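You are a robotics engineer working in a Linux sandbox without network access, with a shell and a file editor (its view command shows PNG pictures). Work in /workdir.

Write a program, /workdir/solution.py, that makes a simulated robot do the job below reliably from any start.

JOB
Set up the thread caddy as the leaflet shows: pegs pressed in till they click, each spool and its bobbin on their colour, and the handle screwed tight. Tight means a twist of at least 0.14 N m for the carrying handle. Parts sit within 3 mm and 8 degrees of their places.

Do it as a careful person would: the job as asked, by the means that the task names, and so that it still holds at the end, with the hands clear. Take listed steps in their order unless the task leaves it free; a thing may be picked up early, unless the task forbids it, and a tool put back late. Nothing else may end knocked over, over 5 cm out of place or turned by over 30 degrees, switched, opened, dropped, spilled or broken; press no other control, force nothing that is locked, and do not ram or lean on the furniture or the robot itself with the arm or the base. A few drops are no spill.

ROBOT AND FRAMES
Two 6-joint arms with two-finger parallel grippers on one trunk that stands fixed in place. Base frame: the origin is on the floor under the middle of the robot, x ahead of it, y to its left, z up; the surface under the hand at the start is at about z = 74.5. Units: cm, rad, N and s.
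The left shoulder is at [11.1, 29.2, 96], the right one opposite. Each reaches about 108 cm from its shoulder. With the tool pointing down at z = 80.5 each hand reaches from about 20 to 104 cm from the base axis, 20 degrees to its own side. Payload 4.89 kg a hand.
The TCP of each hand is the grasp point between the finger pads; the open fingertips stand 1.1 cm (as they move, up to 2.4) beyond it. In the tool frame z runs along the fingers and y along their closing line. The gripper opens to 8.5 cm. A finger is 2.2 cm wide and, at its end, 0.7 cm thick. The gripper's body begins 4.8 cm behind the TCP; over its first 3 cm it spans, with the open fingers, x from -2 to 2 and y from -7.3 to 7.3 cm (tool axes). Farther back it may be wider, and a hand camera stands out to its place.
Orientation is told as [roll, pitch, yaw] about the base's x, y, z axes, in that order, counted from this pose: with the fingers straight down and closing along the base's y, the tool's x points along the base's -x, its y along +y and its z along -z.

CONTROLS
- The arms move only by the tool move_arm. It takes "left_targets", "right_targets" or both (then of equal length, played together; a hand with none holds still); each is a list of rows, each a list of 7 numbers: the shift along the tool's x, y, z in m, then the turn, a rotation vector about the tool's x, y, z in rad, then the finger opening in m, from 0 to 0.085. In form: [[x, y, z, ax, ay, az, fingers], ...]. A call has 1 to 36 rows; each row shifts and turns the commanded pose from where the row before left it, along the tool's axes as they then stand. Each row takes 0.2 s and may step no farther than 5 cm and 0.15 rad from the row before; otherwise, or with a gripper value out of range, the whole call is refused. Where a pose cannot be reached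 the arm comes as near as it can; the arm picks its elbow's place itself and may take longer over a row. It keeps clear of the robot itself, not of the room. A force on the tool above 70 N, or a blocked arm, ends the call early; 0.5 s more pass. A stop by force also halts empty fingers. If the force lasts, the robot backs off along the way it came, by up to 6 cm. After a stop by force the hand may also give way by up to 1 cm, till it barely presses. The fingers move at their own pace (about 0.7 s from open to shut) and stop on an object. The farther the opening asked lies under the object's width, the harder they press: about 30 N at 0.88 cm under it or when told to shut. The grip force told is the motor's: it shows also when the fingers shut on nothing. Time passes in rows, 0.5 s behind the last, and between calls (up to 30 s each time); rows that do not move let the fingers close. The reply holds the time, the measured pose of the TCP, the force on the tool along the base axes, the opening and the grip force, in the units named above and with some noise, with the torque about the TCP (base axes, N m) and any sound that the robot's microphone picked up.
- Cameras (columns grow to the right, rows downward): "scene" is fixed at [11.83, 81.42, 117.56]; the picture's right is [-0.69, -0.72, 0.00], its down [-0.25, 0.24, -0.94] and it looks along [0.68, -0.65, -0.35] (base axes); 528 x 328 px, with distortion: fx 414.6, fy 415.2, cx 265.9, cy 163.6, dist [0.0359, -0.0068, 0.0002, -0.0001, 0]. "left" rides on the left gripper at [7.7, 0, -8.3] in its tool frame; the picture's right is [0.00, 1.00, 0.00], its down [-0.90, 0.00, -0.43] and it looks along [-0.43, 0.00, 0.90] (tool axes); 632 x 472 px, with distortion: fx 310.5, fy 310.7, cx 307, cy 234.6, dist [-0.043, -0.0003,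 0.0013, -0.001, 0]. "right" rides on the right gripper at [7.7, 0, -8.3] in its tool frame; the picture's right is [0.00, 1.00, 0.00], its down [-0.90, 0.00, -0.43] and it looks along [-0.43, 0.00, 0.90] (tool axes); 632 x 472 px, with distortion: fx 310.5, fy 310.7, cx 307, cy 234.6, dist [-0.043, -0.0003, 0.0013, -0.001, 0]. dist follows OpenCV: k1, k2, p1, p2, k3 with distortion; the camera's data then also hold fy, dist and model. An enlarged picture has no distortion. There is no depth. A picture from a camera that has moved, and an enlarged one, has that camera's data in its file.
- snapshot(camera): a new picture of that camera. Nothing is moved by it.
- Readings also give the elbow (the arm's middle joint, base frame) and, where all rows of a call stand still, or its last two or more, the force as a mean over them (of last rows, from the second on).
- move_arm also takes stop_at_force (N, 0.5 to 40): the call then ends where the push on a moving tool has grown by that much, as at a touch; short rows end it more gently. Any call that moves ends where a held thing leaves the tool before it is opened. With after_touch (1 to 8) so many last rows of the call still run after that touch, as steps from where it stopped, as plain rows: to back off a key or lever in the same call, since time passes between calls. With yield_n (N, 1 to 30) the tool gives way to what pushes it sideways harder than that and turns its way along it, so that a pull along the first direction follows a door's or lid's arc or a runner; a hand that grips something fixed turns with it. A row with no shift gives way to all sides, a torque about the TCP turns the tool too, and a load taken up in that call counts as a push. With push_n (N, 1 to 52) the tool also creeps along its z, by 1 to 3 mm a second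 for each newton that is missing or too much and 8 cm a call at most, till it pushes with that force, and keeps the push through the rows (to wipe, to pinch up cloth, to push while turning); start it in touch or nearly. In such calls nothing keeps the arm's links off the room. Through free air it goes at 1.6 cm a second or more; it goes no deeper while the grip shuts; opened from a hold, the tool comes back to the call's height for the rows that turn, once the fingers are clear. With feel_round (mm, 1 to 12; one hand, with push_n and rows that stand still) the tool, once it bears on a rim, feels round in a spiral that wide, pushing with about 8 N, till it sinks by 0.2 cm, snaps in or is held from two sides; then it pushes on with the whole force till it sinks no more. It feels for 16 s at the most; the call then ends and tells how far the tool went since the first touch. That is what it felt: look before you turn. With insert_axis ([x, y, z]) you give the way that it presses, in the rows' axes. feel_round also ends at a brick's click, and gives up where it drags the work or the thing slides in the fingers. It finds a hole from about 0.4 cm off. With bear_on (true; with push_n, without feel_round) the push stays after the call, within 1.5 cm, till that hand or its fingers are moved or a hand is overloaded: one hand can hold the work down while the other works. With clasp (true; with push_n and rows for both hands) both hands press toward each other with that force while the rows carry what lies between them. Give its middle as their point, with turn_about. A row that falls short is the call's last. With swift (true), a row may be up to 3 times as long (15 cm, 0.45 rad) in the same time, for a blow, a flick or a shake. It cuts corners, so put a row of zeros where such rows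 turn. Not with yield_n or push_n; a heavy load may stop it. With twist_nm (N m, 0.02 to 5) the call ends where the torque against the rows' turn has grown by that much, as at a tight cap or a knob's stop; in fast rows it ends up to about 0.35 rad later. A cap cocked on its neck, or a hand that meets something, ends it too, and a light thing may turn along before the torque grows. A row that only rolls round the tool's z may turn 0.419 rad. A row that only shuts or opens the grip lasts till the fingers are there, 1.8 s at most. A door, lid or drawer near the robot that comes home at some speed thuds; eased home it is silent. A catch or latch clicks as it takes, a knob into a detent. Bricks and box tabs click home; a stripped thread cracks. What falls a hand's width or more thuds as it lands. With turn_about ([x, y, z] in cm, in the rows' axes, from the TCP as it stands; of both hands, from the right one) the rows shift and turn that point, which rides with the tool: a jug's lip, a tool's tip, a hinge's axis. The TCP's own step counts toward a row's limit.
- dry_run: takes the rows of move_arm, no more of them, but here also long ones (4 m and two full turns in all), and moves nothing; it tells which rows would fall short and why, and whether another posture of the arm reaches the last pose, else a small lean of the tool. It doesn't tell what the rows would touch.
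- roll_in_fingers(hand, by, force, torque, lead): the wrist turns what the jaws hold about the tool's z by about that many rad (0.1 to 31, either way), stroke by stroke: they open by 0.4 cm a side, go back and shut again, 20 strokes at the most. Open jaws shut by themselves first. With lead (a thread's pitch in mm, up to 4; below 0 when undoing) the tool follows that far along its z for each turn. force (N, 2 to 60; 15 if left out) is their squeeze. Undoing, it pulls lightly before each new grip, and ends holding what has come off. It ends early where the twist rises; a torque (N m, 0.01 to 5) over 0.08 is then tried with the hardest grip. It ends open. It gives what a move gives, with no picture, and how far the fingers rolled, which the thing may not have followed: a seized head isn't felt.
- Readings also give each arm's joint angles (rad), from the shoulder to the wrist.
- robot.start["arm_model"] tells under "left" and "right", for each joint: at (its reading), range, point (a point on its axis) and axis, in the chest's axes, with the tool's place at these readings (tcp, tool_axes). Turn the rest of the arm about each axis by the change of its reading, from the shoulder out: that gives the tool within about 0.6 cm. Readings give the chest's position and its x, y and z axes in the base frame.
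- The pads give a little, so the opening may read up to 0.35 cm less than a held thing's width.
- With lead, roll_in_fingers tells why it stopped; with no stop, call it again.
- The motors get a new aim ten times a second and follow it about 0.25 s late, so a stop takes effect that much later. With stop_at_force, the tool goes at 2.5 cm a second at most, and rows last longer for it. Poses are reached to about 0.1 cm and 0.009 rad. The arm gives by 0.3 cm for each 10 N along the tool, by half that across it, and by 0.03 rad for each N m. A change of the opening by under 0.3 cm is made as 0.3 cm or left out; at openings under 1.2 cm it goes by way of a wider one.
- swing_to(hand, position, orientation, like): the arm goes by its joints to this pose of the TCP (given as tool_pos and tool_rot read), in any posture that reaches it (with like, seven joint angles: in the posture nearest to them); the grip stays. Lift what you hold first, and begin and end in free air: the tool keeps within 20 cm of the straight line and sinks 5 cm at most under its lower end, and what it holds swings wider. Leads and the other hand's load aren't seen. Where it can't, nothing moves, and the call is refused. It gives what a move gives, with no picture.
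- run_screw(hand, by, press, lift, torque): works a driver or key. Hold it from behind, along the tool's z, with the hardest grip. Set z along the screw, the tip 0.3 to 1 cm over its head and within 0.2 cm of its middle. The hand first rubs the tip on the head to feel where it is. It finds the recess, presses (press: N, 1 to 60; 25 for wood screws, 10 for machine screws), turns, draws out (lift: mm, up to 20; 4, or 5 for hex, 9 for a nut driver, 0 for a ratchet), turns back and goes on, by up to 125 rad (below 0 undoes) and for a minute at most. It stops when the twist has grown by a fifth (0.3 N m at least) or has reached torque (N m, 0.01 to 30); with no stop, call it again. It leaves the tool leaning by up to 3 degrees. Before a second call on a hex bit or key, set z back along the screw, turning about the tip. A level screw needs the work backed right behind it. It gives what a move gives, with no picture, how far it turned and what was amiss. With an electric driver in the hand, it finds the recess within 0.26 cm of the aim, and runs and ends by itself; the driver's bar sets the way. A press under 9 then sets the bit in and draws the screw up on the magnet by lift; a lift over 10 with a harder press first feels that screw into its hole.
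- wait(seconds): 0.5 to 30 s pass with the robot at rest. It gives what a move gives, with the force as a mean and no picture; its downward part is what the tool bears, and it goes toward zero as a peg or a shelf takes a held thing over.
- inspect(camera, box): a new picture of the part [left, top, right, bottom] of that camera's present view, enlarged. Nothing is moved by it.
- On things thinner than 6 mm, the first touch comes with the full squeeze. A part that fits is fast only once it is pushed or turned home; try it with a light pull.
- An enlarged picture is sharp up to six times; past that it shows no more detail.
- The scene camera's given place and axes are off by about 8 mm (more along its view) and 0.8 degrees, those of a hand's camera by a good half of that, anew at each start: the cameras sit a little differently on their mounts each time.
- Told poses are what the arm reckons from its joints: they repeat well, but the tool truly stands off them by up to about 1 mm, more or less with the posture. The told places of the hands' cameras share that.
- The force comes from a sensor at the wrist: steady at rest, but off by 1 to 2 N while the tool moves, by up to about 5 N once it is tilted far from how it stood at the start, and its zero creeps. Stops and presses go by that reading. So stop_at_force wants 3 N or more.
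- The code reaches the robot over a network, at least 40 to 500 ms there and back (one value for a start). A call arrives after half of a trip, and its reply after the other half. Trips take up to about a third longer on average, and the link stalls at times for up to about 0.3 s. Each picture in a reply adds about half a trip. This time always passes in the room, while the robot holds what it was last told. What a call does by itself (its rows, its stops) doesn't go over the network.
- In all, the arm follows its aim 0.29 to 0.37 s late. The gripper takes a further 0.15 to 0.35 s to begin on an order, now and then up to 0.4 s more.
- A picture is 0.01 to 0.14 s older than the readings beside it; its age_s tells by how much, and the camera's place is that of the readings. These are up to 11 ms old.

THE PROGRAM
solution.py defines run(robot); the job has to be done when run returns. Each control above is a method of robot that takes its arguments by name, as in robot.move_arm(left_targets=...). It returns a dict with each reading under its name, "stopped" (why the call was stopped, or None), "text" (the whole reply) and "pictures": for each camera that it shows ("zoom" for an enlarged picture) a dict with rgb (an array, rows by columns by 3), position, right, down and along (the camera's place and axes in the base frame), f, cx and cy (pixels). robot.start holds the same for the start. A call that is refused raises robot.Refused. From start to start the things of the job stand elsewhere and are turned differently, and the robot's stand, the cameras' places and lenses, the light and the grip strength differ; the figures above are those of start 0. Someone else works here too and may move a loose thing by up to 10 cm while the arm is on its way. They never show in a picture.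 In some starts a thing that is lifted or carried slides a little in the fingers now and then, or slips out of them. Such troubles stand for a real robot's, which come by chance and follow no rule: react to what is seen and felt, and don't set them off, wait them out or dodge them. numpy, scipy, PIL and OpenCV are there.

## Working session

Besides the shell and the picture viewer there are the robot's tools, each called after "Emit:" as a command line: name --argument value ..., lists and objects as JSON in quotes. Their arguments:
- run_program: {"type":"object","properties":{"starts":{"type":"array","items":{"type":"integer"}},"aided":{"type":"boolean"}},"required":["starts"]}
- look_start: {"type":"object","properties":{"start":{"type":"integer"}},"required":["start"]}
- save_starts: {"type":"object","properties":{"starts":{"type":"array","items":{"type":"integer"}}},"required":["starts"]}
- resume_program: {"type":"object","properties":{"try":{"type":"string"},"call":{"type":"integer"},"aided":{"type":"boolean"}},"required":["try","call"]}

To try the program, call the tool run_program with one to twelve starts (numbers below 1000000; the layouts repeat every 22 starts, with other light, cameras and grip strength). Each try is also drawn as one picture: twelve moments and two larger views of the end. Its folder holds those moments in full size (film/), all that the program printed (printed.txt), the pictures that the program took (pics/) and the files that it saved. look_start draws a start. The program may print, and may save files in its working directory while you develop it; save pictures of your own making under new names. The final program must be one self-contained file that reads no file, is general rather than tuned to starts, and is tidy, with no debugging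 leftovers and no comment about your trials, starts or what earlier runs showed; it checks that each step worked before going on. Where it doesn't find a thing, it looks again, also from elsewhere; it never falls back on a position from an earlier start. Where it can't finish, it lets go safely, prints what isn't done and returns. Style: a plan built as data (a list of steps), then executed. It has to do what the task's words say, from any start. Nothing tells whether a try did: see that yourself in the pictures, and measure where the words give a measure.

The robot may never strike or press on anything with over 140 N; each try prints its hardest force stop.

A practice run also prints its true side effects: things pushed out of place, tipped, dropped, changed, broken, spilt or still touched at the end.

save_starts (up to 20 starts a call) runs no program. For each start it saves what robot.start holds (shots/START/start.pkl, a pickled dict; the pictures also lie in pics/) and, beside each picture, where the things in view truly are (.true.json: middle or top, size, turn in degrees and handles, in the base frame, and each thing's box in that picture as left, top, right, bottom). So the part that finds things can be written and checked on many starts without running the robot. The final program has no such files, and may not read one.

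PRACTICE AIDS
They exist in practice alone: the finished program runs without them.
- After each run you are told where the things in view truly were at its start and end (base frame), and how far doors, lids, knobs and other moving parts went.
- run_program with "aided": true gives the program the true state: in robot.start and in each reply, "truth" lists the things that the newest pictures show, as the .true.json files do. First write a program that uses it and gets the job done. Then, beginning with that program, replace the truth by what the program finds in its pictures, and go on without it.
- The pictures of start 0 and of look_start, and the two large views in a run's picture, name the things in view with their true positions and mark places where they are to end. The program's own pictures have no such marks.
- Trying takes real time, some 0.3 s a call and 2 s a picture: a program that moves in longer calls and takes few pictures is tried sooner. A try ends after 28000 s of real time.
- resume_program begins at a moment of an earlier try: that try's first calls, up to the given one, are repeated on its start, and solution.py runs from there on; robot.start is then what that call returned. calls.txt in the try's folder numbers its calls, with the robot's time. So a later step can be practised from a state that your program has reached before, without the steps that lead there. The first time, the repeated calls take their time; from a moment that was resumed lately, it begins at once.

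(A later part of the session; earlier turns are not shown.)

Emit:
run_program --starts '[0,1,2,3,4,5,6,7,8,9,10,11]' --aided true

```text
start 0: the program ran to its end; ended at 73 s after 39 calls; force stops 0; side effects: none; picture: runs/009_start0/film.png
truly, at the start (base frame, cm): red spool middle [65.6, 53.8, 77.4], turned -105.0 degrees; red bobbin middle [59.4, -19.9, 75.1], turned -117.0 degrees; yellow spool middle [60.0, 54.2, 77.4], turned 124.0 degrees; yellow bobbin middle [62.2, -12.4, 75.8], turned 118.0 degrees; green spool middle [71.4, 51.2, 77.4], turned 126.0 degrees; green bobbin middle [81.9, -25.2, 75.8], turned -22.0 degrees; blue spool middle [75.4, 31.3, 77.4], turned -14.0 degrees; blue bobbin middle [66.3, -24.1, 75.8], turned -115.0 degrees; purple spool middle [68.2, 31.7, 77.4], turned 20.0 degrees; purple bobbin middle [75.6, -11.8, 75.8], turned 33.0 degrees; pincushion middle [87.6, 50.7, 77.2], turned 143.0 degrees; thimble middle [89.6, -7.6, 76.4], turned -127.0 degrees; tape measure middle [87.4, -15.2, 76.3], turned 137.0 degrees; spool peg middle [62.6, 20.5, 79.4], turned -85.0 degrees; spool peg middle [63.0, 16.0, 79.4], turned -85.0 degrees; spool peg middle [63.3, 11.5, 79.4], turned -85.0 degrees
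truly, at the end (base frame, cm): red spool middle [65.6, 53.8, 77.4], turned -105.0 degrees; red bobbin middle [59.4, -19.9, 75.1], turned -117.0 degrees; yellow spool middle [60.0, 54.2, 77.4], turned 124.0 degrees; yellow bobbin middle [62.2, -12.4, 75.8], turned 118.0 degrees; green spool middle [71.4, 51.2, 77.4], turned 126.0 degrees; green bobbin middle [81.9, -25.2, 75.8], turned -22.0 degrees; blue spool middle [75.4, 31.3, 77.4], turned -14.0 degrees; blue bobbin middle [66.3, -24.1, 75.8], turned -115.0 degrees; purple spool middle [68.2, 31.7, 77.4], turned 20.0 degrees; purple bobbin middle [75.6, -11.8, 75.8], turned 33.0 degrees; pincushion middle [87.6, 50.7, 77.2], turned 143.0 degrees; thimble middle [89.6, -7.6, 76.4], turned -127.0 degrees; tape measure middle [87.4, -15.2, 76.3], turned 137.0 degrees; spool peg middle [62.6, 20.5, 79.4], turned -85.0 degrees; spool peg middle [63.0, 16.0, 79.4], turned -85.0 degrees; spool peg middle [63.3, 11.5, 79.4], turned -85.0 degrees
start False
right 4 [-0.4061  0.0743 -0.3574 -0.0091  0.0111  0.003 ] [82.62 13.12 75.2 ] 0.0843 0.013 0.1
left 4 [ 0.5196 -0.2544 -0.381  -0.0035 -0.0074  0.0018] [82.59 13.08 75.2 ] 0.0833 0.012 0.05

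start 1: the program ran to its end; ended at 56 s after 37 calls; force stops 0; side effects: none; picture: runs/009_start1/film.png
truly, at the start (base frame, cm): red spool middle [71.6, 47.4, 77.4], turned -164.0 degrees; red bobbin middle [60.7, 2.2, 75.8], turned 71.0 degrees; yellow spool middle [62.5, 26.8, 77.4], turned 86.0 degrees; yellow bobbin middle [85.8, -26.6, 75.8], turned 61.0 degrees; green spool middle [57.7, 50.7, 76.0], turned -164.0 degrees; green bobbin middle [70.4, -34.3, 75.8], turned 45.0 degrees; blue spool middle [64.9, 50.8, 77.0], turned 115.0 degrees; blue bobbin middle [75.2, -34.4, 75.8], turned 136.0 degrees; purple spool middle [73.5, 31.9, 77.4], turned -42.0 degrees; purple bobbin middle [89.3, -9.1, 75.8], turned 2.0 degrees; pincushion middle [82.8, 36.4, 77.2], turned 38.0 degrees; thimble middle [93.5, -14.7, 76.4], turned -167.0 degrees; tape measure middle [92.9, -20.0, 76.3], turned -153.0 degrees; spool peg middle [63.5, 14.1, 79.4], turned -80.0 degrees; spool peg middle [64.4, 9.6, 79.4], turned -80.0 degrees; spool peg middle [65.2, 5.2, 79.4], turned -80.0 degrees
truly, at the end (base frame, cm): red spool middle [71.6, 47.4, 77.4], turned -164.0 degrees; red bobbin middle [60.7, 2.2, 75.8], turned 71.0 degrees; yellow spool middle [62.5, 26.8, 77.4], turned 86.0 degrees; yellow bobbin middle [85.8, -26.6, 75.8], turned 61.0 degrees; green spool middle [57.7, 50.7, 76.0], turned -164.0 degrees; green bobbin middle [70.4, -34.3, 75.8], turned 45.0 degrees; blue spool middle [64.9, 50.8, 77.0], turned 115.0 degrees; blue bobbin middle [75.2, -34.4, 75.8], turned 136.0 degrees; purple spool middle [73.5, 31.9, 77.4], turned -42.0 degrees; purple bobbin middle [89.3, -9.1, 75.8], turned 2.0 degrees; pincushion middle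 [82.8, 36.4, 77.2], turned 38.0 degrees; thimble middle [93.5, -14.7, 76.4], turned -167.0 degrees; tape measure middle [92.9, -20.0, 76.3], turned -153.0 degrees; spool peg middle [63.5, 14.1, 79.4], turned -80.0 degrees; spool peg middle [64.4, 9.6, 79.4], turned -80.0 degrees; spool peg middle [65.2, 5.2, 79.4], turned -80.0 degrees
start True
right 4 [-2.509e-01 -1.951e-01  1.073e+00  2.000e-03 -3.900e-03 -4.000e-04] [84.15  8.74 75.2 ] 0.181 0.015 0.05
left 4 [ 0.2953  0.0784 -0.6178 -0.0022  0.0062  0.002 ] [84.2   8.79 75.2 ] 0.184 0.022 0.05

start 2: the program ran to its end; ended at 56 s after 37 calls; force stops 0; side effects: none; picture: runs/009_start2/film.png
truly, at the start (base frame, cm): red spool middle [44.3, 28.1, 77.4], turned -172.0 degrees; red bobbin middle [62.7, -27.4, 75.8], turned 100.0 degrees; yellow spool middle [47.7, 43.0, 77.4], turned -144.0 degrees; yellow bobbin middle [49.3, -32.5, 75.8], turned 1.0 degrees; green spool middle [62.3, 44.7, 77.4], turned 3.0 degrees; green bobbin middle [55.8, -36.8, 75.8], turned 105.0 degrees; blue spool middle [46.2, 6.5, 77.4], turned 150.0 degrees; blue bobbin middle [62.8, -36.8, 75.8], turned 129.0 degrees; purple spool middle [49.9, 30.9, 77.4], turned -129.0 degrees; purple bobbin middle [57.1, -14.3, 75.8], turned 4.0 degrees; pincushion middle [72.3, 26.7, 77.2], turned 48.0 degrees; thimble middle [73.3, -17.2, 76.4], turned 48.0 degrees; tape measure middle [72.8, -32.0, 76.3], turned -14.0 degrees; spool peg middle [49.8, 11.8, 79.4], turned -87.0 degrees; spool peg middle [50.0, 7.3, 79.4], turned -87.0 degrees; spool peg middle [50.2, 2.9, 79.4], turned -87.0 degrees
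truly, at the end (base frame, cm): red spool middle [44.3, 28.1, 77.4], turned -172.0 degrees; red bobbin middle [62.7, -27.4, 75.8], turned 100.0 degrees; yellow spool middle [47.7, 43.0, 77.4], turned -144.0 degrees; yellow bobbin middle [49.3, -32.5, 75.8], turned 1.0 degrees; green spool middle [62.3, 44.7, 77.4], turned 3.0 degrees; green bobbin middle [55.8, -36.8, 75.8], turned 105.0 degrees; blue spool middle [46.2, 6.5, 77.4], turned 150.0 degrees; blue bobbin middle [62.8, -36.8, 75.8], turned 129.0 degrees; purple spool middle [49.9, 30.9, 77.4], turned -129.0 degrees; purple bobbin middle [57.1, -14.3, 75.8], turned 4.0 degrees; pincushion middle [72.3, 26.7, 77.2], turned 48.0 degrees; thimble middle [73.3, -17.2, 76.4], turned 48.0 degrees; tape measure middle [72.8, -32.0, 76.3], turned -14.0 degrees; spool peg middle [49.8, 11.8, 79.4], turned -87.0 degrees; spool peg middle [50.0, 7.3, 79.4], turned -87.0 degrees; spool peg middle [50.2, 2.9, 79.4], turned -87.0 degrees
start True
right 4 [-1.2350e-01 -2.2180e-01  1.0377e+00  2.2000e-03 -8.0000e-04 -7.8000e-03] [69.56  3.79 75.2 ] 0.0458 0.013 0.05
left 4 [ 1.6450e-01 -2.3470e-01 -1.3463e+00 -4.6000e-03  3.0000e-04  8.4000e-03] [69.56  3.76 75.2 ] 0.0468 0.021 0.05

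start 3: the program ran to its end; ended at 69 s after 37 calls; force stops 0; side effects: none; picture: runs/009_start3/film.png
truly, at the start (base frame, cm): red spool middle [61.0, 42.5, 77.4], turned 85.0 degrees; red bobbin middle [66.5, -10.9, 75.8], turned 163.0 degrees; yellow spool middle [70.2, 46.9, 77.0], turned -124.0 degrees; yellow bobbin middle [86.7, -36.6, 75.8], turned -118.0 degrees; green spool middle [77.0, 25.4, 77.4], turned -80.0 degrees; green bobbin middle [63.6, -20.2, 75.5], turned -45.0 degrees; blue spool middle [69.3, 38.9, 77.4], turned -8.0 degrees; blue bobbin middle [64.8, -0.8, 75.8], turned -29.0 degrees; purple spool middle [76.4, 41.1, 77.4], turned 96.0 degrees; purple bobbin middle [93.5, -19.2, 75.8], turned 42.0 degrees; pincushion middle [83.1, 41.2, 77.2], turned 169.0 degrees; thimble middle [81.3, -18.0, 76.4], turned 154.0 degrees; tape measure middle [88.0, -29.6, 76.3], turned -96.0 degrees; spool peg middle [67.3, 10.6, 79.4], turned -86.0 degrees; spool peg middle [67.6, 6.1, 79.4], turned -86.0 degrees; spool peg middle [67.9, 1.7, 79.4], turned -86.0 degrees
truly, at the end (base frame, cm): red spool middle [61.0, 42.5, 77.4], turned 85.0 degrees; red bobbin middle [66.5, -10.9, 75.8], turned 163.0 degrees; yellow spool middle [70.2, 46.9, 77.0], turned -124.0 degrees; yellow bobbin middle [86.7, -36.6, 75.8], turned -118.0 degrees; green spool middle [77.0, 25.4, 77.4], turned -80.0 degrees; green bobbin middle [63.6, -20.2, 75.5], turned -45.0 degrees; blue spool middle [69.3, 38.9, 77.4], turned -8.0 degrees; blue bobbin middle [64.8, -0.8, 75.8], turned -29.0 degrees; purple spool middle [76.4, 41.1, 77.4], turned 96.0 degrees; purple bobbin middle [93.5, -19.2, 75.8], turned 42.0 degrees; pincushion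 middle [83.1, 41.2, 77.2], turned 169.0 degrees; thimble middle [81.3, -18.0, 76.4], turned 154.0 degrees; tape measure middle [88.0, -29.6, 76.3], turned -96.0 degrees; spool peg middle [67.3, 10.6, 79.4], turned -86.0 degrees; spool peg middle [67.6, 6.1, 79.4], turned -86.0 degrees; spool peg middle [67.9, 1.7, 79.4], turned -86.0 degrees
start True
right 4 [-0.0205  0.4811  0.5534  0.0044  0.0058 -0.0024] [87.22  3.12 75.2 ] 0.0768 0.017 0.05
left 4 [ 0.2309  0.2617  0.4772  0.0141 -0.0064 -0.0057] [87.24  3.11 75.2 ] 0.0762 0.013 0.05

start 4: the program ran to its end; ended at 58 s after 37 calls; force stops 0; side effects: none; picture: runs/009_start4/film.png
truly, at the start (base frame, cm): red spool middle [46.7, 29.8, 77.4], turned -174.0 degrees; red bobbin middle [56.5, 0.4, 75.8], turned 26.0 degrees; yellow spool middle [50.0, 40.4, 77.4], turned -89.0 degrees; yellow bobbin middle [53.6, -17.0, 75.6], turned -24.0 degrees; green spool middle [46.4, 23.0, 77.4], turned -148.0 degrees; green bobbin middle [60.7, -26.2, 75.8], turned -12.0 degrees; blue spool middle [58.8, 36.7, 77.4], turned -9.0 degrees; blue bobbin middle [65.0, -18.9, 75.8], turned -3.0 degrees; purple spool middle [53.7, 54.0, 77.4], turned -156.0 degrees; purple bobbin middle [76.1, 20.7, 75.8], turned -156.0 degrees; pincushion middle [67.2, 55.8, 77.2], turned 42.0 degrees; thimble middle [68.0, -1.5, 76.4], turned -56.0 degrees; tape measure middle [77.9, -8.8, 76.3], turned 70.0 degrees; spool peg middle [49.8, 24.3, 79.4], turned -77.0 degrees; spool peg middle [50.8, 19.9, 79.4], turned -77.0 degrees; spool peg middle [51.8, 15.5, 79.4], turned -77.0 degrees
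truly, at the end (base frame, cm): red spool middle [46.7, 29.8, 77.4], turned -174.0 degrees; red bobbin middle [56.5, 0.4, 75.8], turned 26.0 degrees; yellow spool middle [50.0, 40.4, 77.4], turned -89.0 degrees; yellow bobbin middle [53.6, -17.0, 75.6], turned -24.0 degrees; green spool middle [46.4, 23.0, 77.4], turned -148.0 degrees; green bobbin middle [60.7, -26.2, 75.8], turned -12.0 degrees; blue spool middle [58.8, 36.7, 77.4], turned -9.0 degrees; blue bobbin middle [65.0, -18.9, 75.8], turned -3.0 degrees; purple spool middle [53.7, 54.0, 77.4], turned -156.0 degrees; purple bobbin middle [76.1, 20.7, 75.8], turned -156.0 degrees; pincushion middle [67.2, 55.8, 77.2], turned 42.0 degrees; thimble middle [68.0, -1.5, 76.4], turned -56.0 degrees; tape measure middle [77.9, -8.8, 76.3], turned 70.0 degrees; spool peg middle [49.8, 24.3, 79.4], turned -77.0 degrees; spool peg middle [50.8, 19.9, 79.4], turned -77.0 degrees; spool peg middle [51.8, 15.5, 79.4], turned -77.0 degrees
start True
right 4 [ 1.3400e-01  2.2050e-01  1.0426e+00 -8.0000e-03  3.3000e-03  1.0000e-03] [70.61 19.77 75.2 ] 0.2237 0.012 0.05
left 4 [ 0.1852  0.1991  1.0715 -0.0046  0.0032  0.0022] [70.56 19.83 75.2 ] 0.2277 0.012 0.05

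start 5: the program ran to its end; ended at 62 s after 37 calls; force stops 0; side effects: none; picture: runs/009_start5/film.png
truly, at the start (base frame, cm): red spool middle [55.0, 21.6, 77.4], turned 167.0 degrees; red bobbin middle [42.6, -34.0, 75.8], turned -92.0 degrees; yellow spool middle [59.2, 39.6, 76.7], turned 78.0 degrees; yellow bobbin middle [44.2, -15.6, 75.8], turned -164.0 degrees; green spool middle [55.7, 12.2, 77.4], turned -132.0 degrees; green bobbin middle [51.3, -37.2, 75.8], turned 88.0 degrees; blue spool middle [62.1, 10.0, 77.4], turned -68.0 degrees; blue bobbin middle [37.8, -42.4, 75.8], turned 110.0 degrees; purple spool middle [66.4, 23.1, 77.4], turned -82.0 degrees; purple bobbin middle [63.6, -29.6, 75.8], turned 179.0 degrees; pincushion middle [78.0, 19.4, 77.2], turned 63.0 degrees; thimble middle [67.8, -32.5, 76.4], turned -122.0 degrees; tape measure middle [59.9, -47.3, 76.3], turned -75.0 degrees; spool peg middle [52.4, 2.5, 79.4], turned -104.0 degrees; spool peg middle [51.3, -1.9, 79.4], turned -104.0 degrees; spool peg middle [50.3, -6.3, 79.4], turned -104.0 degrees
truly, at the end (base frame, cm): red spool middle [55.0, 21.6, 77.4], turned 167.0 degrees; red bobbin middle [42.6, -34.0, 75.8], turned -92.0 degrees; yellow spool middle [59.2, 39.6, 76.7], turned 78.0 degrees; yellow bobbin middle [44.2, -15.6, 75.8], turned -164.0 degrees; green spool middle [55.7, 12.2, 77.4], turned -132.0 degrees; green bobbin middle [51.3, -37.2, 75.8], turned 88.0 degrees; blue spool middle [62.1, 10.0, 77.4], turned -68.0 degrees; blue bobbin middle [37.8, -42.4, 75.8], turned 110.0 degrees; purple spool middle [66.4, 23.1, 77.4], turned -82.0 degrees; purple bobbin middle [63.6, -29.6, 75.8], turned 179.0 degrees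; pincushion middle [78.0, 19.4, 77.2], turned 63.0 degrees; thimble middle [67.8, -32.5, 76.4], turned -122.0 degrees; tape measure middle [59.9, -47.3, 76.3], turned -75.0 degrees; spool peg middle [52.4, 2.5, 79.4], turned -104.0 degrees; spool peg middle [51.3, -1.9, 79.4], turned -104.0 degrees; spool peg middle [50.3, -6.3, 79.4], turned -104.0 degrees
start True
right 4 [ 2.502e-01  3.210e-02  5.471e-01 -5.000e-04  7.800e-03  2.600e-03] [ 69.04 -10.92  75.2 ] -0.242 0.013 0.05
left 4 [ 0.354   0.0301  0.4576 -0.0005  0.0008  0.0031] [ 69.1  -10.82  75.2 ] -0.2398 0.019 0.05

start 6: the program ran to its end; ended at 59 s after 37 calls; force stops 0; side effects: none; picture: runs/009_start6/film.png
truly, at the start (base frame, cm): red spool middle [55.5, 5.6, 77.4], turned -88.0 degrees; red bobbin middle [47.0, -32.0, 75.8], turned -18.0 degrees; yellow spool middle [63.5, 20.0, 77.4], turned -137.0 degrees; yellow bobbin middle [40.8, -40.8, 75.8], turned -23.0 degrees; green spool middle [57.0, 19.9, 77.4], turned 92.0 degrees; green bobbin middle [35.6, -52.5, 75.8], turned -51.0 degrees; blue spool middle [63.4, 5.3, 77.4], turned -27.0 degrees; blue bobbin middle [41.1, -35.7, 75.8], turned 136.0 degrees; purple spool middle [52.6, -1.3, 77.4], turned 11.0 degrees; purple bobbin middle [71.3, -32.8, 75.8], turned -119.0 degrees; pincushion middle [81.6, 2.3, 77.2], turned 24.0 degrees; thimble middle [68.7, -47.7, 76.4], turned -52.0 degrees; tape measure middle [60.7, -51.8, 76.3], turned -74.0 degrees; spool peg middle [51.4, -8.0, 79.4], turned -105.0 degrees; spool peg middle [50.2, -12.3, 79.4], turned -105.0 degrees; spool peg middle [49.1, -16.7, 79.4], turned -105.0 degrees
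truly, at the end (base frame, cm): red spool middle [55.5, 5.6, 77.4], turned -88.0 degrees; red bobbin middle [47.0, -32.0, 75.8], turned -18.0 degrees; yellow spool middle [63.5, 20.0, 77.4], turned -137.0 degrees; yellow bobbin middle [40.8, -40.8, 75.8], turned -23.0 degrees; green spool middle [57.0, 19.9, 77.4], turned 92.0 degrees; green bobbin middle [35.6, -52.5, 75.8], turned -51.0 degrees; blue spool middle [63.4, 5.3, 77.4], turned -27.0 degrees; blue bobbin middle [41.1, -35.7, 75.8], turned 136.0 degrees; purple spool middle [52.6, -1.3, 77.4], turned 11.0 degrees; purple bobbin middle [71.3, -32.8, 75.8], turned -119.0 degrees; pincushion middle [81.6, 2.3, 77.2], turned 24.0 degrees; thimble middle [68.7, -47.7, 76.4], turned -52.0 degrees; tape measure middle [60.7, -51.8, 76.3], turned -74.0 degrees; spool peg middle [51.4, -8.0, 79.4], turned -105.0 degrees; spool peg middle [50.2, -12.3, 79.4], turned -105.0 degrees; spool peg middle [49.1, -16.7, 79.4], turned -105.0 degrees
start True
right 4 [-0.3216 -0.1916 -0.0597 -0.0028 -0.0072  0.0112] [ 67.75 -21.64  75.2 ] -0.2612 0.036 0.05
left 4 [ 0.1393  0.5881  0.8688  0.0054 -0.0017  0.0076] [ 67.76 -21.66  75.2 ] -0.2622 0.03 0.05

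start 7: the program ran to its end; ended at 71 s after 37 calls; force stops 0; side effects: none; picture: runs/009_start7/film.png
truly, at the start (base frame, cm): red spool middle [82.2, 24.6, 77.4], turned -17.0 degrees; red bobbin middle [57.1, -28.4, 75.8], turned 176.0 degrees; yellow spool middle [62.9, 4.7, 77.4], turned 158.0 degrees; yellow bobbin middle [60.3, -40.8, 75.8], turned 63.0 degrees; green spool middle [69.4, 14.8, 77.4], turned 140.0 degrees; green bobbin middle [62.2, -26.0, 75.8], turned 142.0 degrees; blue spool middle [68.2, 2.1, 77.4], turned -55.0 degrees; blue bobbin middle [51.0, -30.6, 75.5], turned 95.0 degrees; purple spool middle [70.1, 27.1, 77.4], turned 16.0 degrees; purple bobbin middle [75.7, -39.8, 75.8], turned 136.0 degrees; pincushion middle [96.2, 8.1, 77.1], turned -137.0 degrees; thimble middle [60.9, -34.2, 76.4], turned -130.0 degrees; tape measure middle [78.5, -48.8, 76.3], turned -178.0 degrees; spool peg middle [63.9, -2.7, 79.4], turned -104.0 degrees; spool peg middle [62.8, -7.0, 79.4], turned -104.0 degrees; spool peg middle [61.8, -11.4, 79.4], turned -104.0 degrees
truly, at the end (base frame, cm): red spool middle [82.2, 24.6, 77.4], turned -17.0 degrees; red bobbin middle [57.1, -28.4, 75.8], turned 176.0 degrees; yellow spool middle [62.9, 4.7, 77.4], turned 158.0 degrees; yellow bobbin middle [60.3, -40.8, 75.8], turned 63.0 degrees; green spool middle [69.4, 14.8, 77.4], turned 140.0 degrees; green bobbin middle [62.2, -26.0, 75.8], turned 142.0 degrees; blue spool middle [68.2, 2.1, 77.4], turned -55.0 degrees; blue bobbin middle [51.0, -30.6, 75.5], turned 95.0 degrees; purple spool middle [70.1, 27.1, 77.4], turned 16.0 degrees; purple bobbin middle [75.7, -39.8, 75.8], turned 136.0 degrees; pincushion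 middle [96.2, 8.1, 77.1], turned -137.0 degrees; thimble middle [60.9, -34.2, 76.4], turned -130.0 degrees; tape measure middle [78.5, -48.8, 76.3], turned -178.0 degrees; spool peg middle [63.9, -2.7, 79.4], turned -104.0 degrees; spool peg middle [62.8, -7.0, 79.4], turned -104.0 degrees; spool peg middle [61.8, -11.4, 79.4], turned -104.0 degrees
start True
right 4 [-0.219  -0.2366  0.7999  0.0011  0.0027  0.003 ] [ 80.52 -15.97  75.2 ] -0.2396 0.015 0.05
left 4 [-0.056   0.2577 -0.199   0.003   0.0026  0.0102] [ 80.54 -16.01  75.2 ] -0.2374 0.013 0.1

start 8: the program ran to its end; ended at 65 s after 37 calls; force stops 0; side effects: none; picture: runs/009_start8/film.png
truly, at the start (base frame, cm): red spool middle [52.6, 9.6, 77.4], turned -46.0 degrees; red bobbin middle [58.5, -38.2, 75.8], turned 179.0 degrees; yellow spool middle [73.2, 23.8, 77.4], turned -111.0 degrees; yellow bobbin middle [46.5, -19.0, 75.8], turned -151.0 degrees; green spool middle [66.6, 11.2, 77.4], turned -24.0 degrees; green bobbin middle [45.1, -25.3, 75.8], turned 153.0 degrees; blue spool middle [77.8, 30.8, 77.4], turned -133.0 degrees; blue bobbin middle [50.5, -27.4, 75.8], turned -102.0 degrees; purple spool middle [60.6, 38.7, 76.0], turned -8.0 degrees; purple bobbin middle [55.1, -30.8, 75.8], turned 20.0 degrees; pincushion middle [87.4, 12.6, 77.0], turned -21.0 degrees; thimble middle [69.9, -32.2, 76.4], turned -32.0 degrees; tape measure middle [70.6, -44.0, 76.3], turned 98.0 degrees; spool peg middle [55.0, 1.3, 79.4], turned -102.0 degrees; spool peg middle [54.1, -3.1, 79.4], turned -102.0 degrees; spool peg middle [53.2, -7.5, 79.4], turned -102.0 degrees
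truly, at the end (base frame, cm): red spool middle [52.6, 9.6, 77.4], turned -46.0 degrees; red bobbin middle [58.5, -38.2, 75.8], turned 179.0 degrees; yellow spool middle [73.2, 23.8, 77.4], turned -111.0 degrees; yellow bobbin middle [46.5, -19.0, 75.8], turned -151.0 degrees; green spool middle [66.6, 11.2, 77.4], turned -24.0 degrees; green bobbin middle [45.1, -25.3, 75.8], turned 153.0 degrees; blue spool middle [77.8, 30.8, 77.4], turned -133.0 degrees; blue bobbin middle [50.5, -27.4, 75.8], turned -102.0 degrees; purple bobbin middle [55.1, -30.8, 75.8], turned 20.0 degrees; pincushion middle [87.4, 12.6, 77.0], turned -21.0 degrees; thimble middle [69.9, -32.2, 76.4], turned -32.0 degrees; tape measure middle [70.6, -44.0, 76.3], turned 98.0 degrees; spool peg middle [55.0, 1.3, 79.4], turned -102.0 degrees; spool peg middle [54.1, -3.1, 79.4], turned -102.0 degrees; spool peg middle [53.2, -7.5, 79.4], turned -102.0 degrees; spool peg middle [52.3, -12.0, 79.4], turned -102.0 degrees
start True
right 4 [ 0.4046  0.1794  0.1292 -0.0041  0.001   0.0038] [ 72.13 -11.44  75.2 ] -0.2045 0.021 0.05
left 4 [-0.1812 -0.137  -0.3174  0.0011 -0.0058 -0.0006] [ 72.17 -11.34  75.2 ] -0.2008 0.009 0.05

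start 9: the program ran to its end; ended at 60 s after 37 calls; force stops 0; side effects: none; picture: runs/009_start9/film.png
truly, at the start (base frame, cm): red spool middle [74.0, 35.5, 77.4], turned 111.0 degrees; red bobbin middle [80.8, -31.2, 75.8], turned 150.0 degrees; yellow spool middle [61.2, 51.0, 77.4], turned -63.0 degrees; yellow bobbin middle [76.0, -33.2, 75.8], turned 104.0 degrees; green spool middle [53.7, 43.3, 77.4], turned 140.0 degrees; green bobbin middle [65.1, -11.3, 75.1], turned 92.0 degrees; blue spool middle [69.7, 43.0, 77.4], turned -130.0 degrees; blue bobbin middle [89.9, -17.6, 75.8], turned -86.0 degrees; purple spool middle [61.4, 11.4, 77.4], turned -118.0 degrees; purple bobbin middle [90.0, -9.7, 75.8], turned -64.0 degrees; pincushion middle [80.1, 46.0, 77.2], turned 106.0 degrees; thimble middle [88.2, -5.4, 76.4], turned 100.0 degrees; tape measure middle [97.2, -15.3, 76.3], turned 110.0 degrees; spool peg middle [64.8, 17.5, 79.4], turned -77.0 degrees; spool peg middle [65.8, 13.1, 79.4], turned -77.0 degrees; spool peg middle [66.8, 8.7, 79.4], turned -77.0 degrees
truly, at the end (base frame, cm): red spool middle [74.0, 35.5, 77.4], turned 111.0 degrees; red bobbin middle [80.8, -31.2, 75.8], turned 150.0 degrees; yellow spool middle [61.2, 51.0, 77.4], turned -63.0 degrees; yellow bobbin middle [76.0, -33.2, 75.8], turned 104.0 degrees; green spool middle [53.7, 43.3, 77.4], turned 140.0 degrees; green bobbin middle [65.1, -11.3, 75.1], turned 92.0 degrees; blue spool middle [69.7, 43.0, 77.4], turned -130.0 degrees; blue bobbin middle [89.9, -17.6, 75.8], turned -86.0 degrees; purple spool middle [61.4, 11.4, 77.4], turned -118.0 degrees; purple bobbin middle [90.0, -9.7, 75.8], turned -64.0 degrees;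 pincushion middle [80.1, 46.0, 77.2], turned 106.0 degrees; thimble middle [88.2, -5.4, 76.4], turned 100.0 degrees; tape measure middle [97.2, -15.3, 76.3], turned 110.0 degrees; spool peg middle [64.8, 17.5, 79.4], turned -77.0 degrees; spool peg middle [65.8, 13.1, 79.4], turned -77.0 degrees; spool peg middle [66.8, 8.7, 79.4], turned -77.0 degrees
start True
right 4 [ 0.1541  0.285   0.3695 -0.0046 -0.0053  0.0074] [85.66 13.1  75.2 ] 0.2296 0.013 0.15
left 4 [ 1.518e-01  1.228e-01  5.676e-01 -2.400e-03 -1.700e-03 -5.000e-04] [85.66 13.12 75.2 ] 0.2329 0.012 0.05

start 10: the program ran to its end; ended at 65 s after 37 calls; force stops 0; side effects: none; picture: runs/009_start10/film.png
truly, at the start (base frame, cm): red spool middle [54.4, 29.1, 77.4], turned 108.0 degrees; red bobbin middle [75.8, -18.2, 75.8], turned 60.0 degrees; yellow spool middle [50.7, 21.8, 77.4], turned 18.0 degrees; yellow bobbin middle [58.9, -19.6, 75.8], turned -148.0 degrees; green spool middle [56.5, 44.0, 77.4], turned 85.0 degrees; green bobbin middle [77.0, -29.6, 75.8], turned 115.0 degrees; blue spool middle [46.5, 33.1, 77.4], turned 77.0 degrees; blue bobbin middle [61.1, 6.7, 75.8], turned -171.0 degrees; purple spool middle [64.0, 43.8, 77.4], turned 83.0 degrees; purple bobbin middle [67.2, -6.9, 75.8], turned -93.0 degrees; pincushion middle [75.2, 40.1, 77.2], turned 4.0 degrees; thimble middle [80.5, -5.0, 76.4], turned 124.0 degrees; tape measure middle [87.5, -21.7, 76.3], turned -14.0 degrees; spool peg middle [54.5, 17.6, 79.4], turned -77.0 degrees; spool peg middle [55.5, 13.2, 79.4], turned -77.0 degrees; spool peg middle [56.5, 8.8, 79.4], turned -77.0 degrees
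truly, at the end (base frame, cm): red spool middle [54.4, 29.1, 77.4], turned 108.0 degrees; red bobbin middle [75.8, -18.2, 75.8], turned 60.0 degrees; yellow spool middle [50.7, 21.8, 77.4], turned 18.0 degrees; yellow bobbin middle [58.9, -19.6, 75.8], turned -148.0 degrees; green spool middle [56.5, 44.0, 77.4], turned 85.0 degrees; green bobbin middle [77.0, -29.6, 75.8], turned 115.0 degrees; blue spool middle [46.5, 33.1, 77.4], turned 77.0 degrees; blue bobbin middle [61.1, 6.7, 75.8], turned -171.0 degrees; purple spool middle [64.0, 43.8, 77.4], turned 83.0 degrees; purple bobbin middle [67.2, -6.9, 75.8], turned -93.0 degrees; pincushion middle [75.2, 40.1, 77.2], turned 4.0 degrees; thimble middle [80.5, -5.0, 76.4], turned 124.0 degrees; tape measure middle [87.5, -21.7, 76.3], turned -14.0 degrees; spool peg middle [54.5, 17.6, 79.4], turned -77.0 degrees; spool peg middle [55.5, 13.2, 79.4], turned -77.0 degrees; spool peg middle [56.5, 8.8, 79.4], turned -77.0 degrees
start True
right 4 [-5.267e-01  2.499e-01 -4.940e-01 -1.600e-03 -2.000e-04  7.400e-03] [75.39 13.16 75.2 ] 0.2267 0.01 0.05
left 4 [ 0.2988  0.1081  0.2926 -0.0003 -0.0065  0.0007] [75.27 13.15 75.2 ] 0.2278 0.013 0.05

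start 11: the program ran to its end; ended at 64 s after 37 calls; force stops 0; side effects: none; picture: runs/009_start11/film.png
truly, at the start (base frame, cm): red spool middle [72.4, 20.9, 77.4], turned -121.0 degrees; red bobbin middle [53.3, -38.7, 75.1], turned -94.0 degrees; yellow spool middle [72.6, 31.5, 77.4], turned -148.0 degrees; yellow bobbin middle [61.7, -50.0, 75.1], turned -25.0 degrees; green spool middle [58.1, 17.9, 77.4], turned 74.0 degrees; green bobbin middle [56.1, -25.7, 75.8], turned 2.0 degrees; blue spool middle [56.3, 8.4, 77.4], turned -160.0 degrees; blue bobbin middle [67.8, -35.1, 75.8], turned 124.0 degrees; purple spool middle [66.0, 27.1, 77.4], turned 105.0 degrees; purple bobbin middle [69.1, -26.6, 75.8], turned -125.0 degrees; pincushion middle [83.8, 32.2, 77.2], turned -44.0 degrees; thimble middle [75.5, -32.1, 76.4], turned -29.0 degrees; tape measure middle [76.7, -39.3, 76.3], turned -39.0 degrees; spool peg middle [60.9, 3.1, 79.4], turned -92.0 degrees; spool peg middle [60.8, -1.4, 79.4], turned -92.0 degrees; spool peg middle [60.6, -5.9, 79.4], turned -92.0 degrees
truly, at the end (base frame, cm): red spool middle [72.4, 20.9, 77.4], turned -121.0 degrees; red bobbin middle [53.3, -38.7, 75.1], turned -94.0 degrees; yellow spool middle [72.6, 31.5, 77.4], turned -148.0 degrees; yellow bobbin middle [61.7, -50.0, 75.1], turned -25.0 degrees; green spool middle [58.1, 17.9, 77.4], turned 74.0 degrees; green bobbin middle [56.1, -25.7, 75.8], turned 2.0 degrees; blue spool middle [56.3, 8.4, 77.4], turned -160.0 degrees; blue bobbin middle [67.8, -35.1, 75.8], turned 124.0 degrees; purple spool middle [66.0, 27.1, 77.4], turned 105.0 degrees; purple bobbin middle [69.1, -26.6, 75.8], turned -125.0 degrees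; pincushion middle [83.8, 32.2, 77.2], turned -44.0 degrees; thimble middle [75.5, -32.1, 76.4], turned -29.0 degrees; tape measure middle [76.7, -39.3, 76.3], turned -39.0 degrees; spool peg middle [60.9, 3.1, 79.4], turned -92.0 degrees; spool peg middle [60.8, -1.4, 79.4], turned -92.0 degrees; spool peg middle [60.6, -5.9, 79.4], turned -92.0 degrees
start True
right 4 [-7.138e-01  4.303e-01  4.484e-01 -1.600e-03 -9.700e-03  2.000e-04] [79.88 -6.6  75.2 ] -0.0378 0.014 0.05
left 4 [-2.701e-01  5.981e-01  4.342e-01 -1.000e-04 -2.200e-03  3.100e-03] [79.9  -6.58 75.2 ] -0.0341 0.015 0.05
```

```bash
cd /workdir; for d in runs/0{09,1*,20}_*; do echo $d; cat $d/printed.txt; done
```

```text
runs/009_start0
start False
right 4 [-0.4061  0.0743 -0.3574 -0.0091  0.0111  0.003 ] [82.62 13.12 75.2 ] 0.0843 0.013 0.1
left 4 [ 0.5196 -0.2544 -0.381  -0.0035 -0.0074  0.0018] [82.59 13.08 75.2 ] 0.0833 0.012 0.05
runs/009_start1
start True
right 4 [-2.509e-01 -1.951e-01  1.073e+00  2.000e-03 -3.900e-03 -4.000e-04] [84.15  8.74 75.2 ] 0.181 0.015 0.05
left 4 [ 0.2953  0.0784 -0.6178 -0.0022  0.0062  0.002 ] [84.2   8.79 75.2 ] 0.184 0.022 0.05
runs/009_start10
start True
right 4 [-5.267e-01  2.499e-01 -4.940e-01 -1.600e-03 -2.000e-04  7.400e-03] [75.39 13.16 75.2 ] 0.2267 0.01 0.05
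left 4 [ 0.2988  0.1081  0.2926 -0.0003 -0.0065  0.0007] [75.27 13.15 75.2 ] 0.2278 0.013 0.05
runs/009_start11
start True
right 4 [-7.138e-01  4.303e-01  4.484e-01 -1.600e-03 -9.700e-03  2.000e-04] [79.88 -6.6  75.2 ] -0.0378 0.014 0.05
left 4 [-2.701e-01  5.981e-01  4.342e-01 -1.000e-04 -2.200e-03  3.100e-03] [79.9  -6.58 75.2 ] -0.0341 0.015 0.05
runs/009_start2
start True
right 4 [-1.2350e-01 -2.2180e-01  1.0377e+00  2.2000e-03 -8.0000e-04 -7.8000e-03] [69.56  3.79 75.2 ] 0.0458 0.013 0.05
left 4 [ 1.6450e-01 -2.3470e-01 -1.3463e+00 -4.6000e-03  3.0000e-04  8.4000e-03] [69.56  3.76 75.2 ] 0.0468 0.021 0.05
runs/009_start3
start True
right 4 [-0.0205  0.4811  0.5534  0.0044  0.0058 -0.0024] [87.22  3.12 75.2 ] 0.0768 0.017 0.05
left 4 [ 0.2309  0.2617  0.4772  0.0141 -0.0064 -0.0057] [87.24  3.11 75.2 ] 0.0762 0.013 0.05
runs/009_start4
start True
right 4 [ 1.3400e-01  2.2050e-01  1.0426e+00 -8.0000e-03  3.3000e-03  1.0000e-03] [70.61 19.77 75.2 ] 0.2237 0.012 0.05
left 4 [ 0.1852  0.1991  1.0715 -0.0046  0.0032  0.0022] [70.56 19.83 75.2 ] 0.2277 0.012 0.05
runs/009_start5
start True
right 4 [ 2.502e-01  3.210e-02  5.471e-01 -5.000e-04  7.800e-03  2.600e-03] [ 69.04 -10.92  75.2 ] -0.242 0.013 0.05
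left 4 [ 0.354   0.0301  0.4576 -0.0005  0.0008  0.0031] [ 69.1  -10.82  75.2 ] -0.2398 0.019 0.05
runs/009_start6
start True
right 4 [-0.3216 -0.1916 -0.0597 -0.0028 -0.0072  0.0112] [ 67.75 -21.64  75.2 ] -0.2612 0.036 0.05
left 4 [ 0.1393  0.5881  0.8688  0.0054 -0.0017  0.0076] [ 67.76 -21.66  75.2 ] -0.2622 0.03 0.05
runs/009_start7
start True
right 4 [-0.219  -0.2366  0.7999  0.0011  0.0027  0.003 ] [ 80.52 -15.97  75.2 ] -0.2396 0.015 0.05
left 4 [-0.056   0.2577 -0.199   0.003   0.0026  0.0102] [ 80.54 -16.01  75.2 ] -0.2374 0.013 0.1
runs/009_start8
start True
right 4 [ 0.4046  0.1794  0.1292 -0.0041  0.001   0.0038] [ 72.13 -11.44  75.2 ] -0.2045 0.021 0.05
left 4 [-0.1812 -0.137  -0.3174  0.0011 -0.0058 -0.0006] [ 72.17 -11.34  75.2 ] -0.2008 0.009 0.05
runs/009_start9
start True
right 4 [ 0.1541  0.285   0.3695 -0.0046 -0.0053  0.0074] [85.66 13.1  75.2 ] 0.2296 0.013 0.15
left 4 [ 1.518e-01  1.228e-01  5.676e-01 -2.400e-03 -1.700e-03 -5.000e-04] [85.66 13.12 75.2 ] 0.2329 0.012 0.05
runs/01*_*
runs/020_*cat: 'runs/01*_*/printed.txt': No such file or directory
cat: 'runs/020_*/printed.txt': No such file or directory
```

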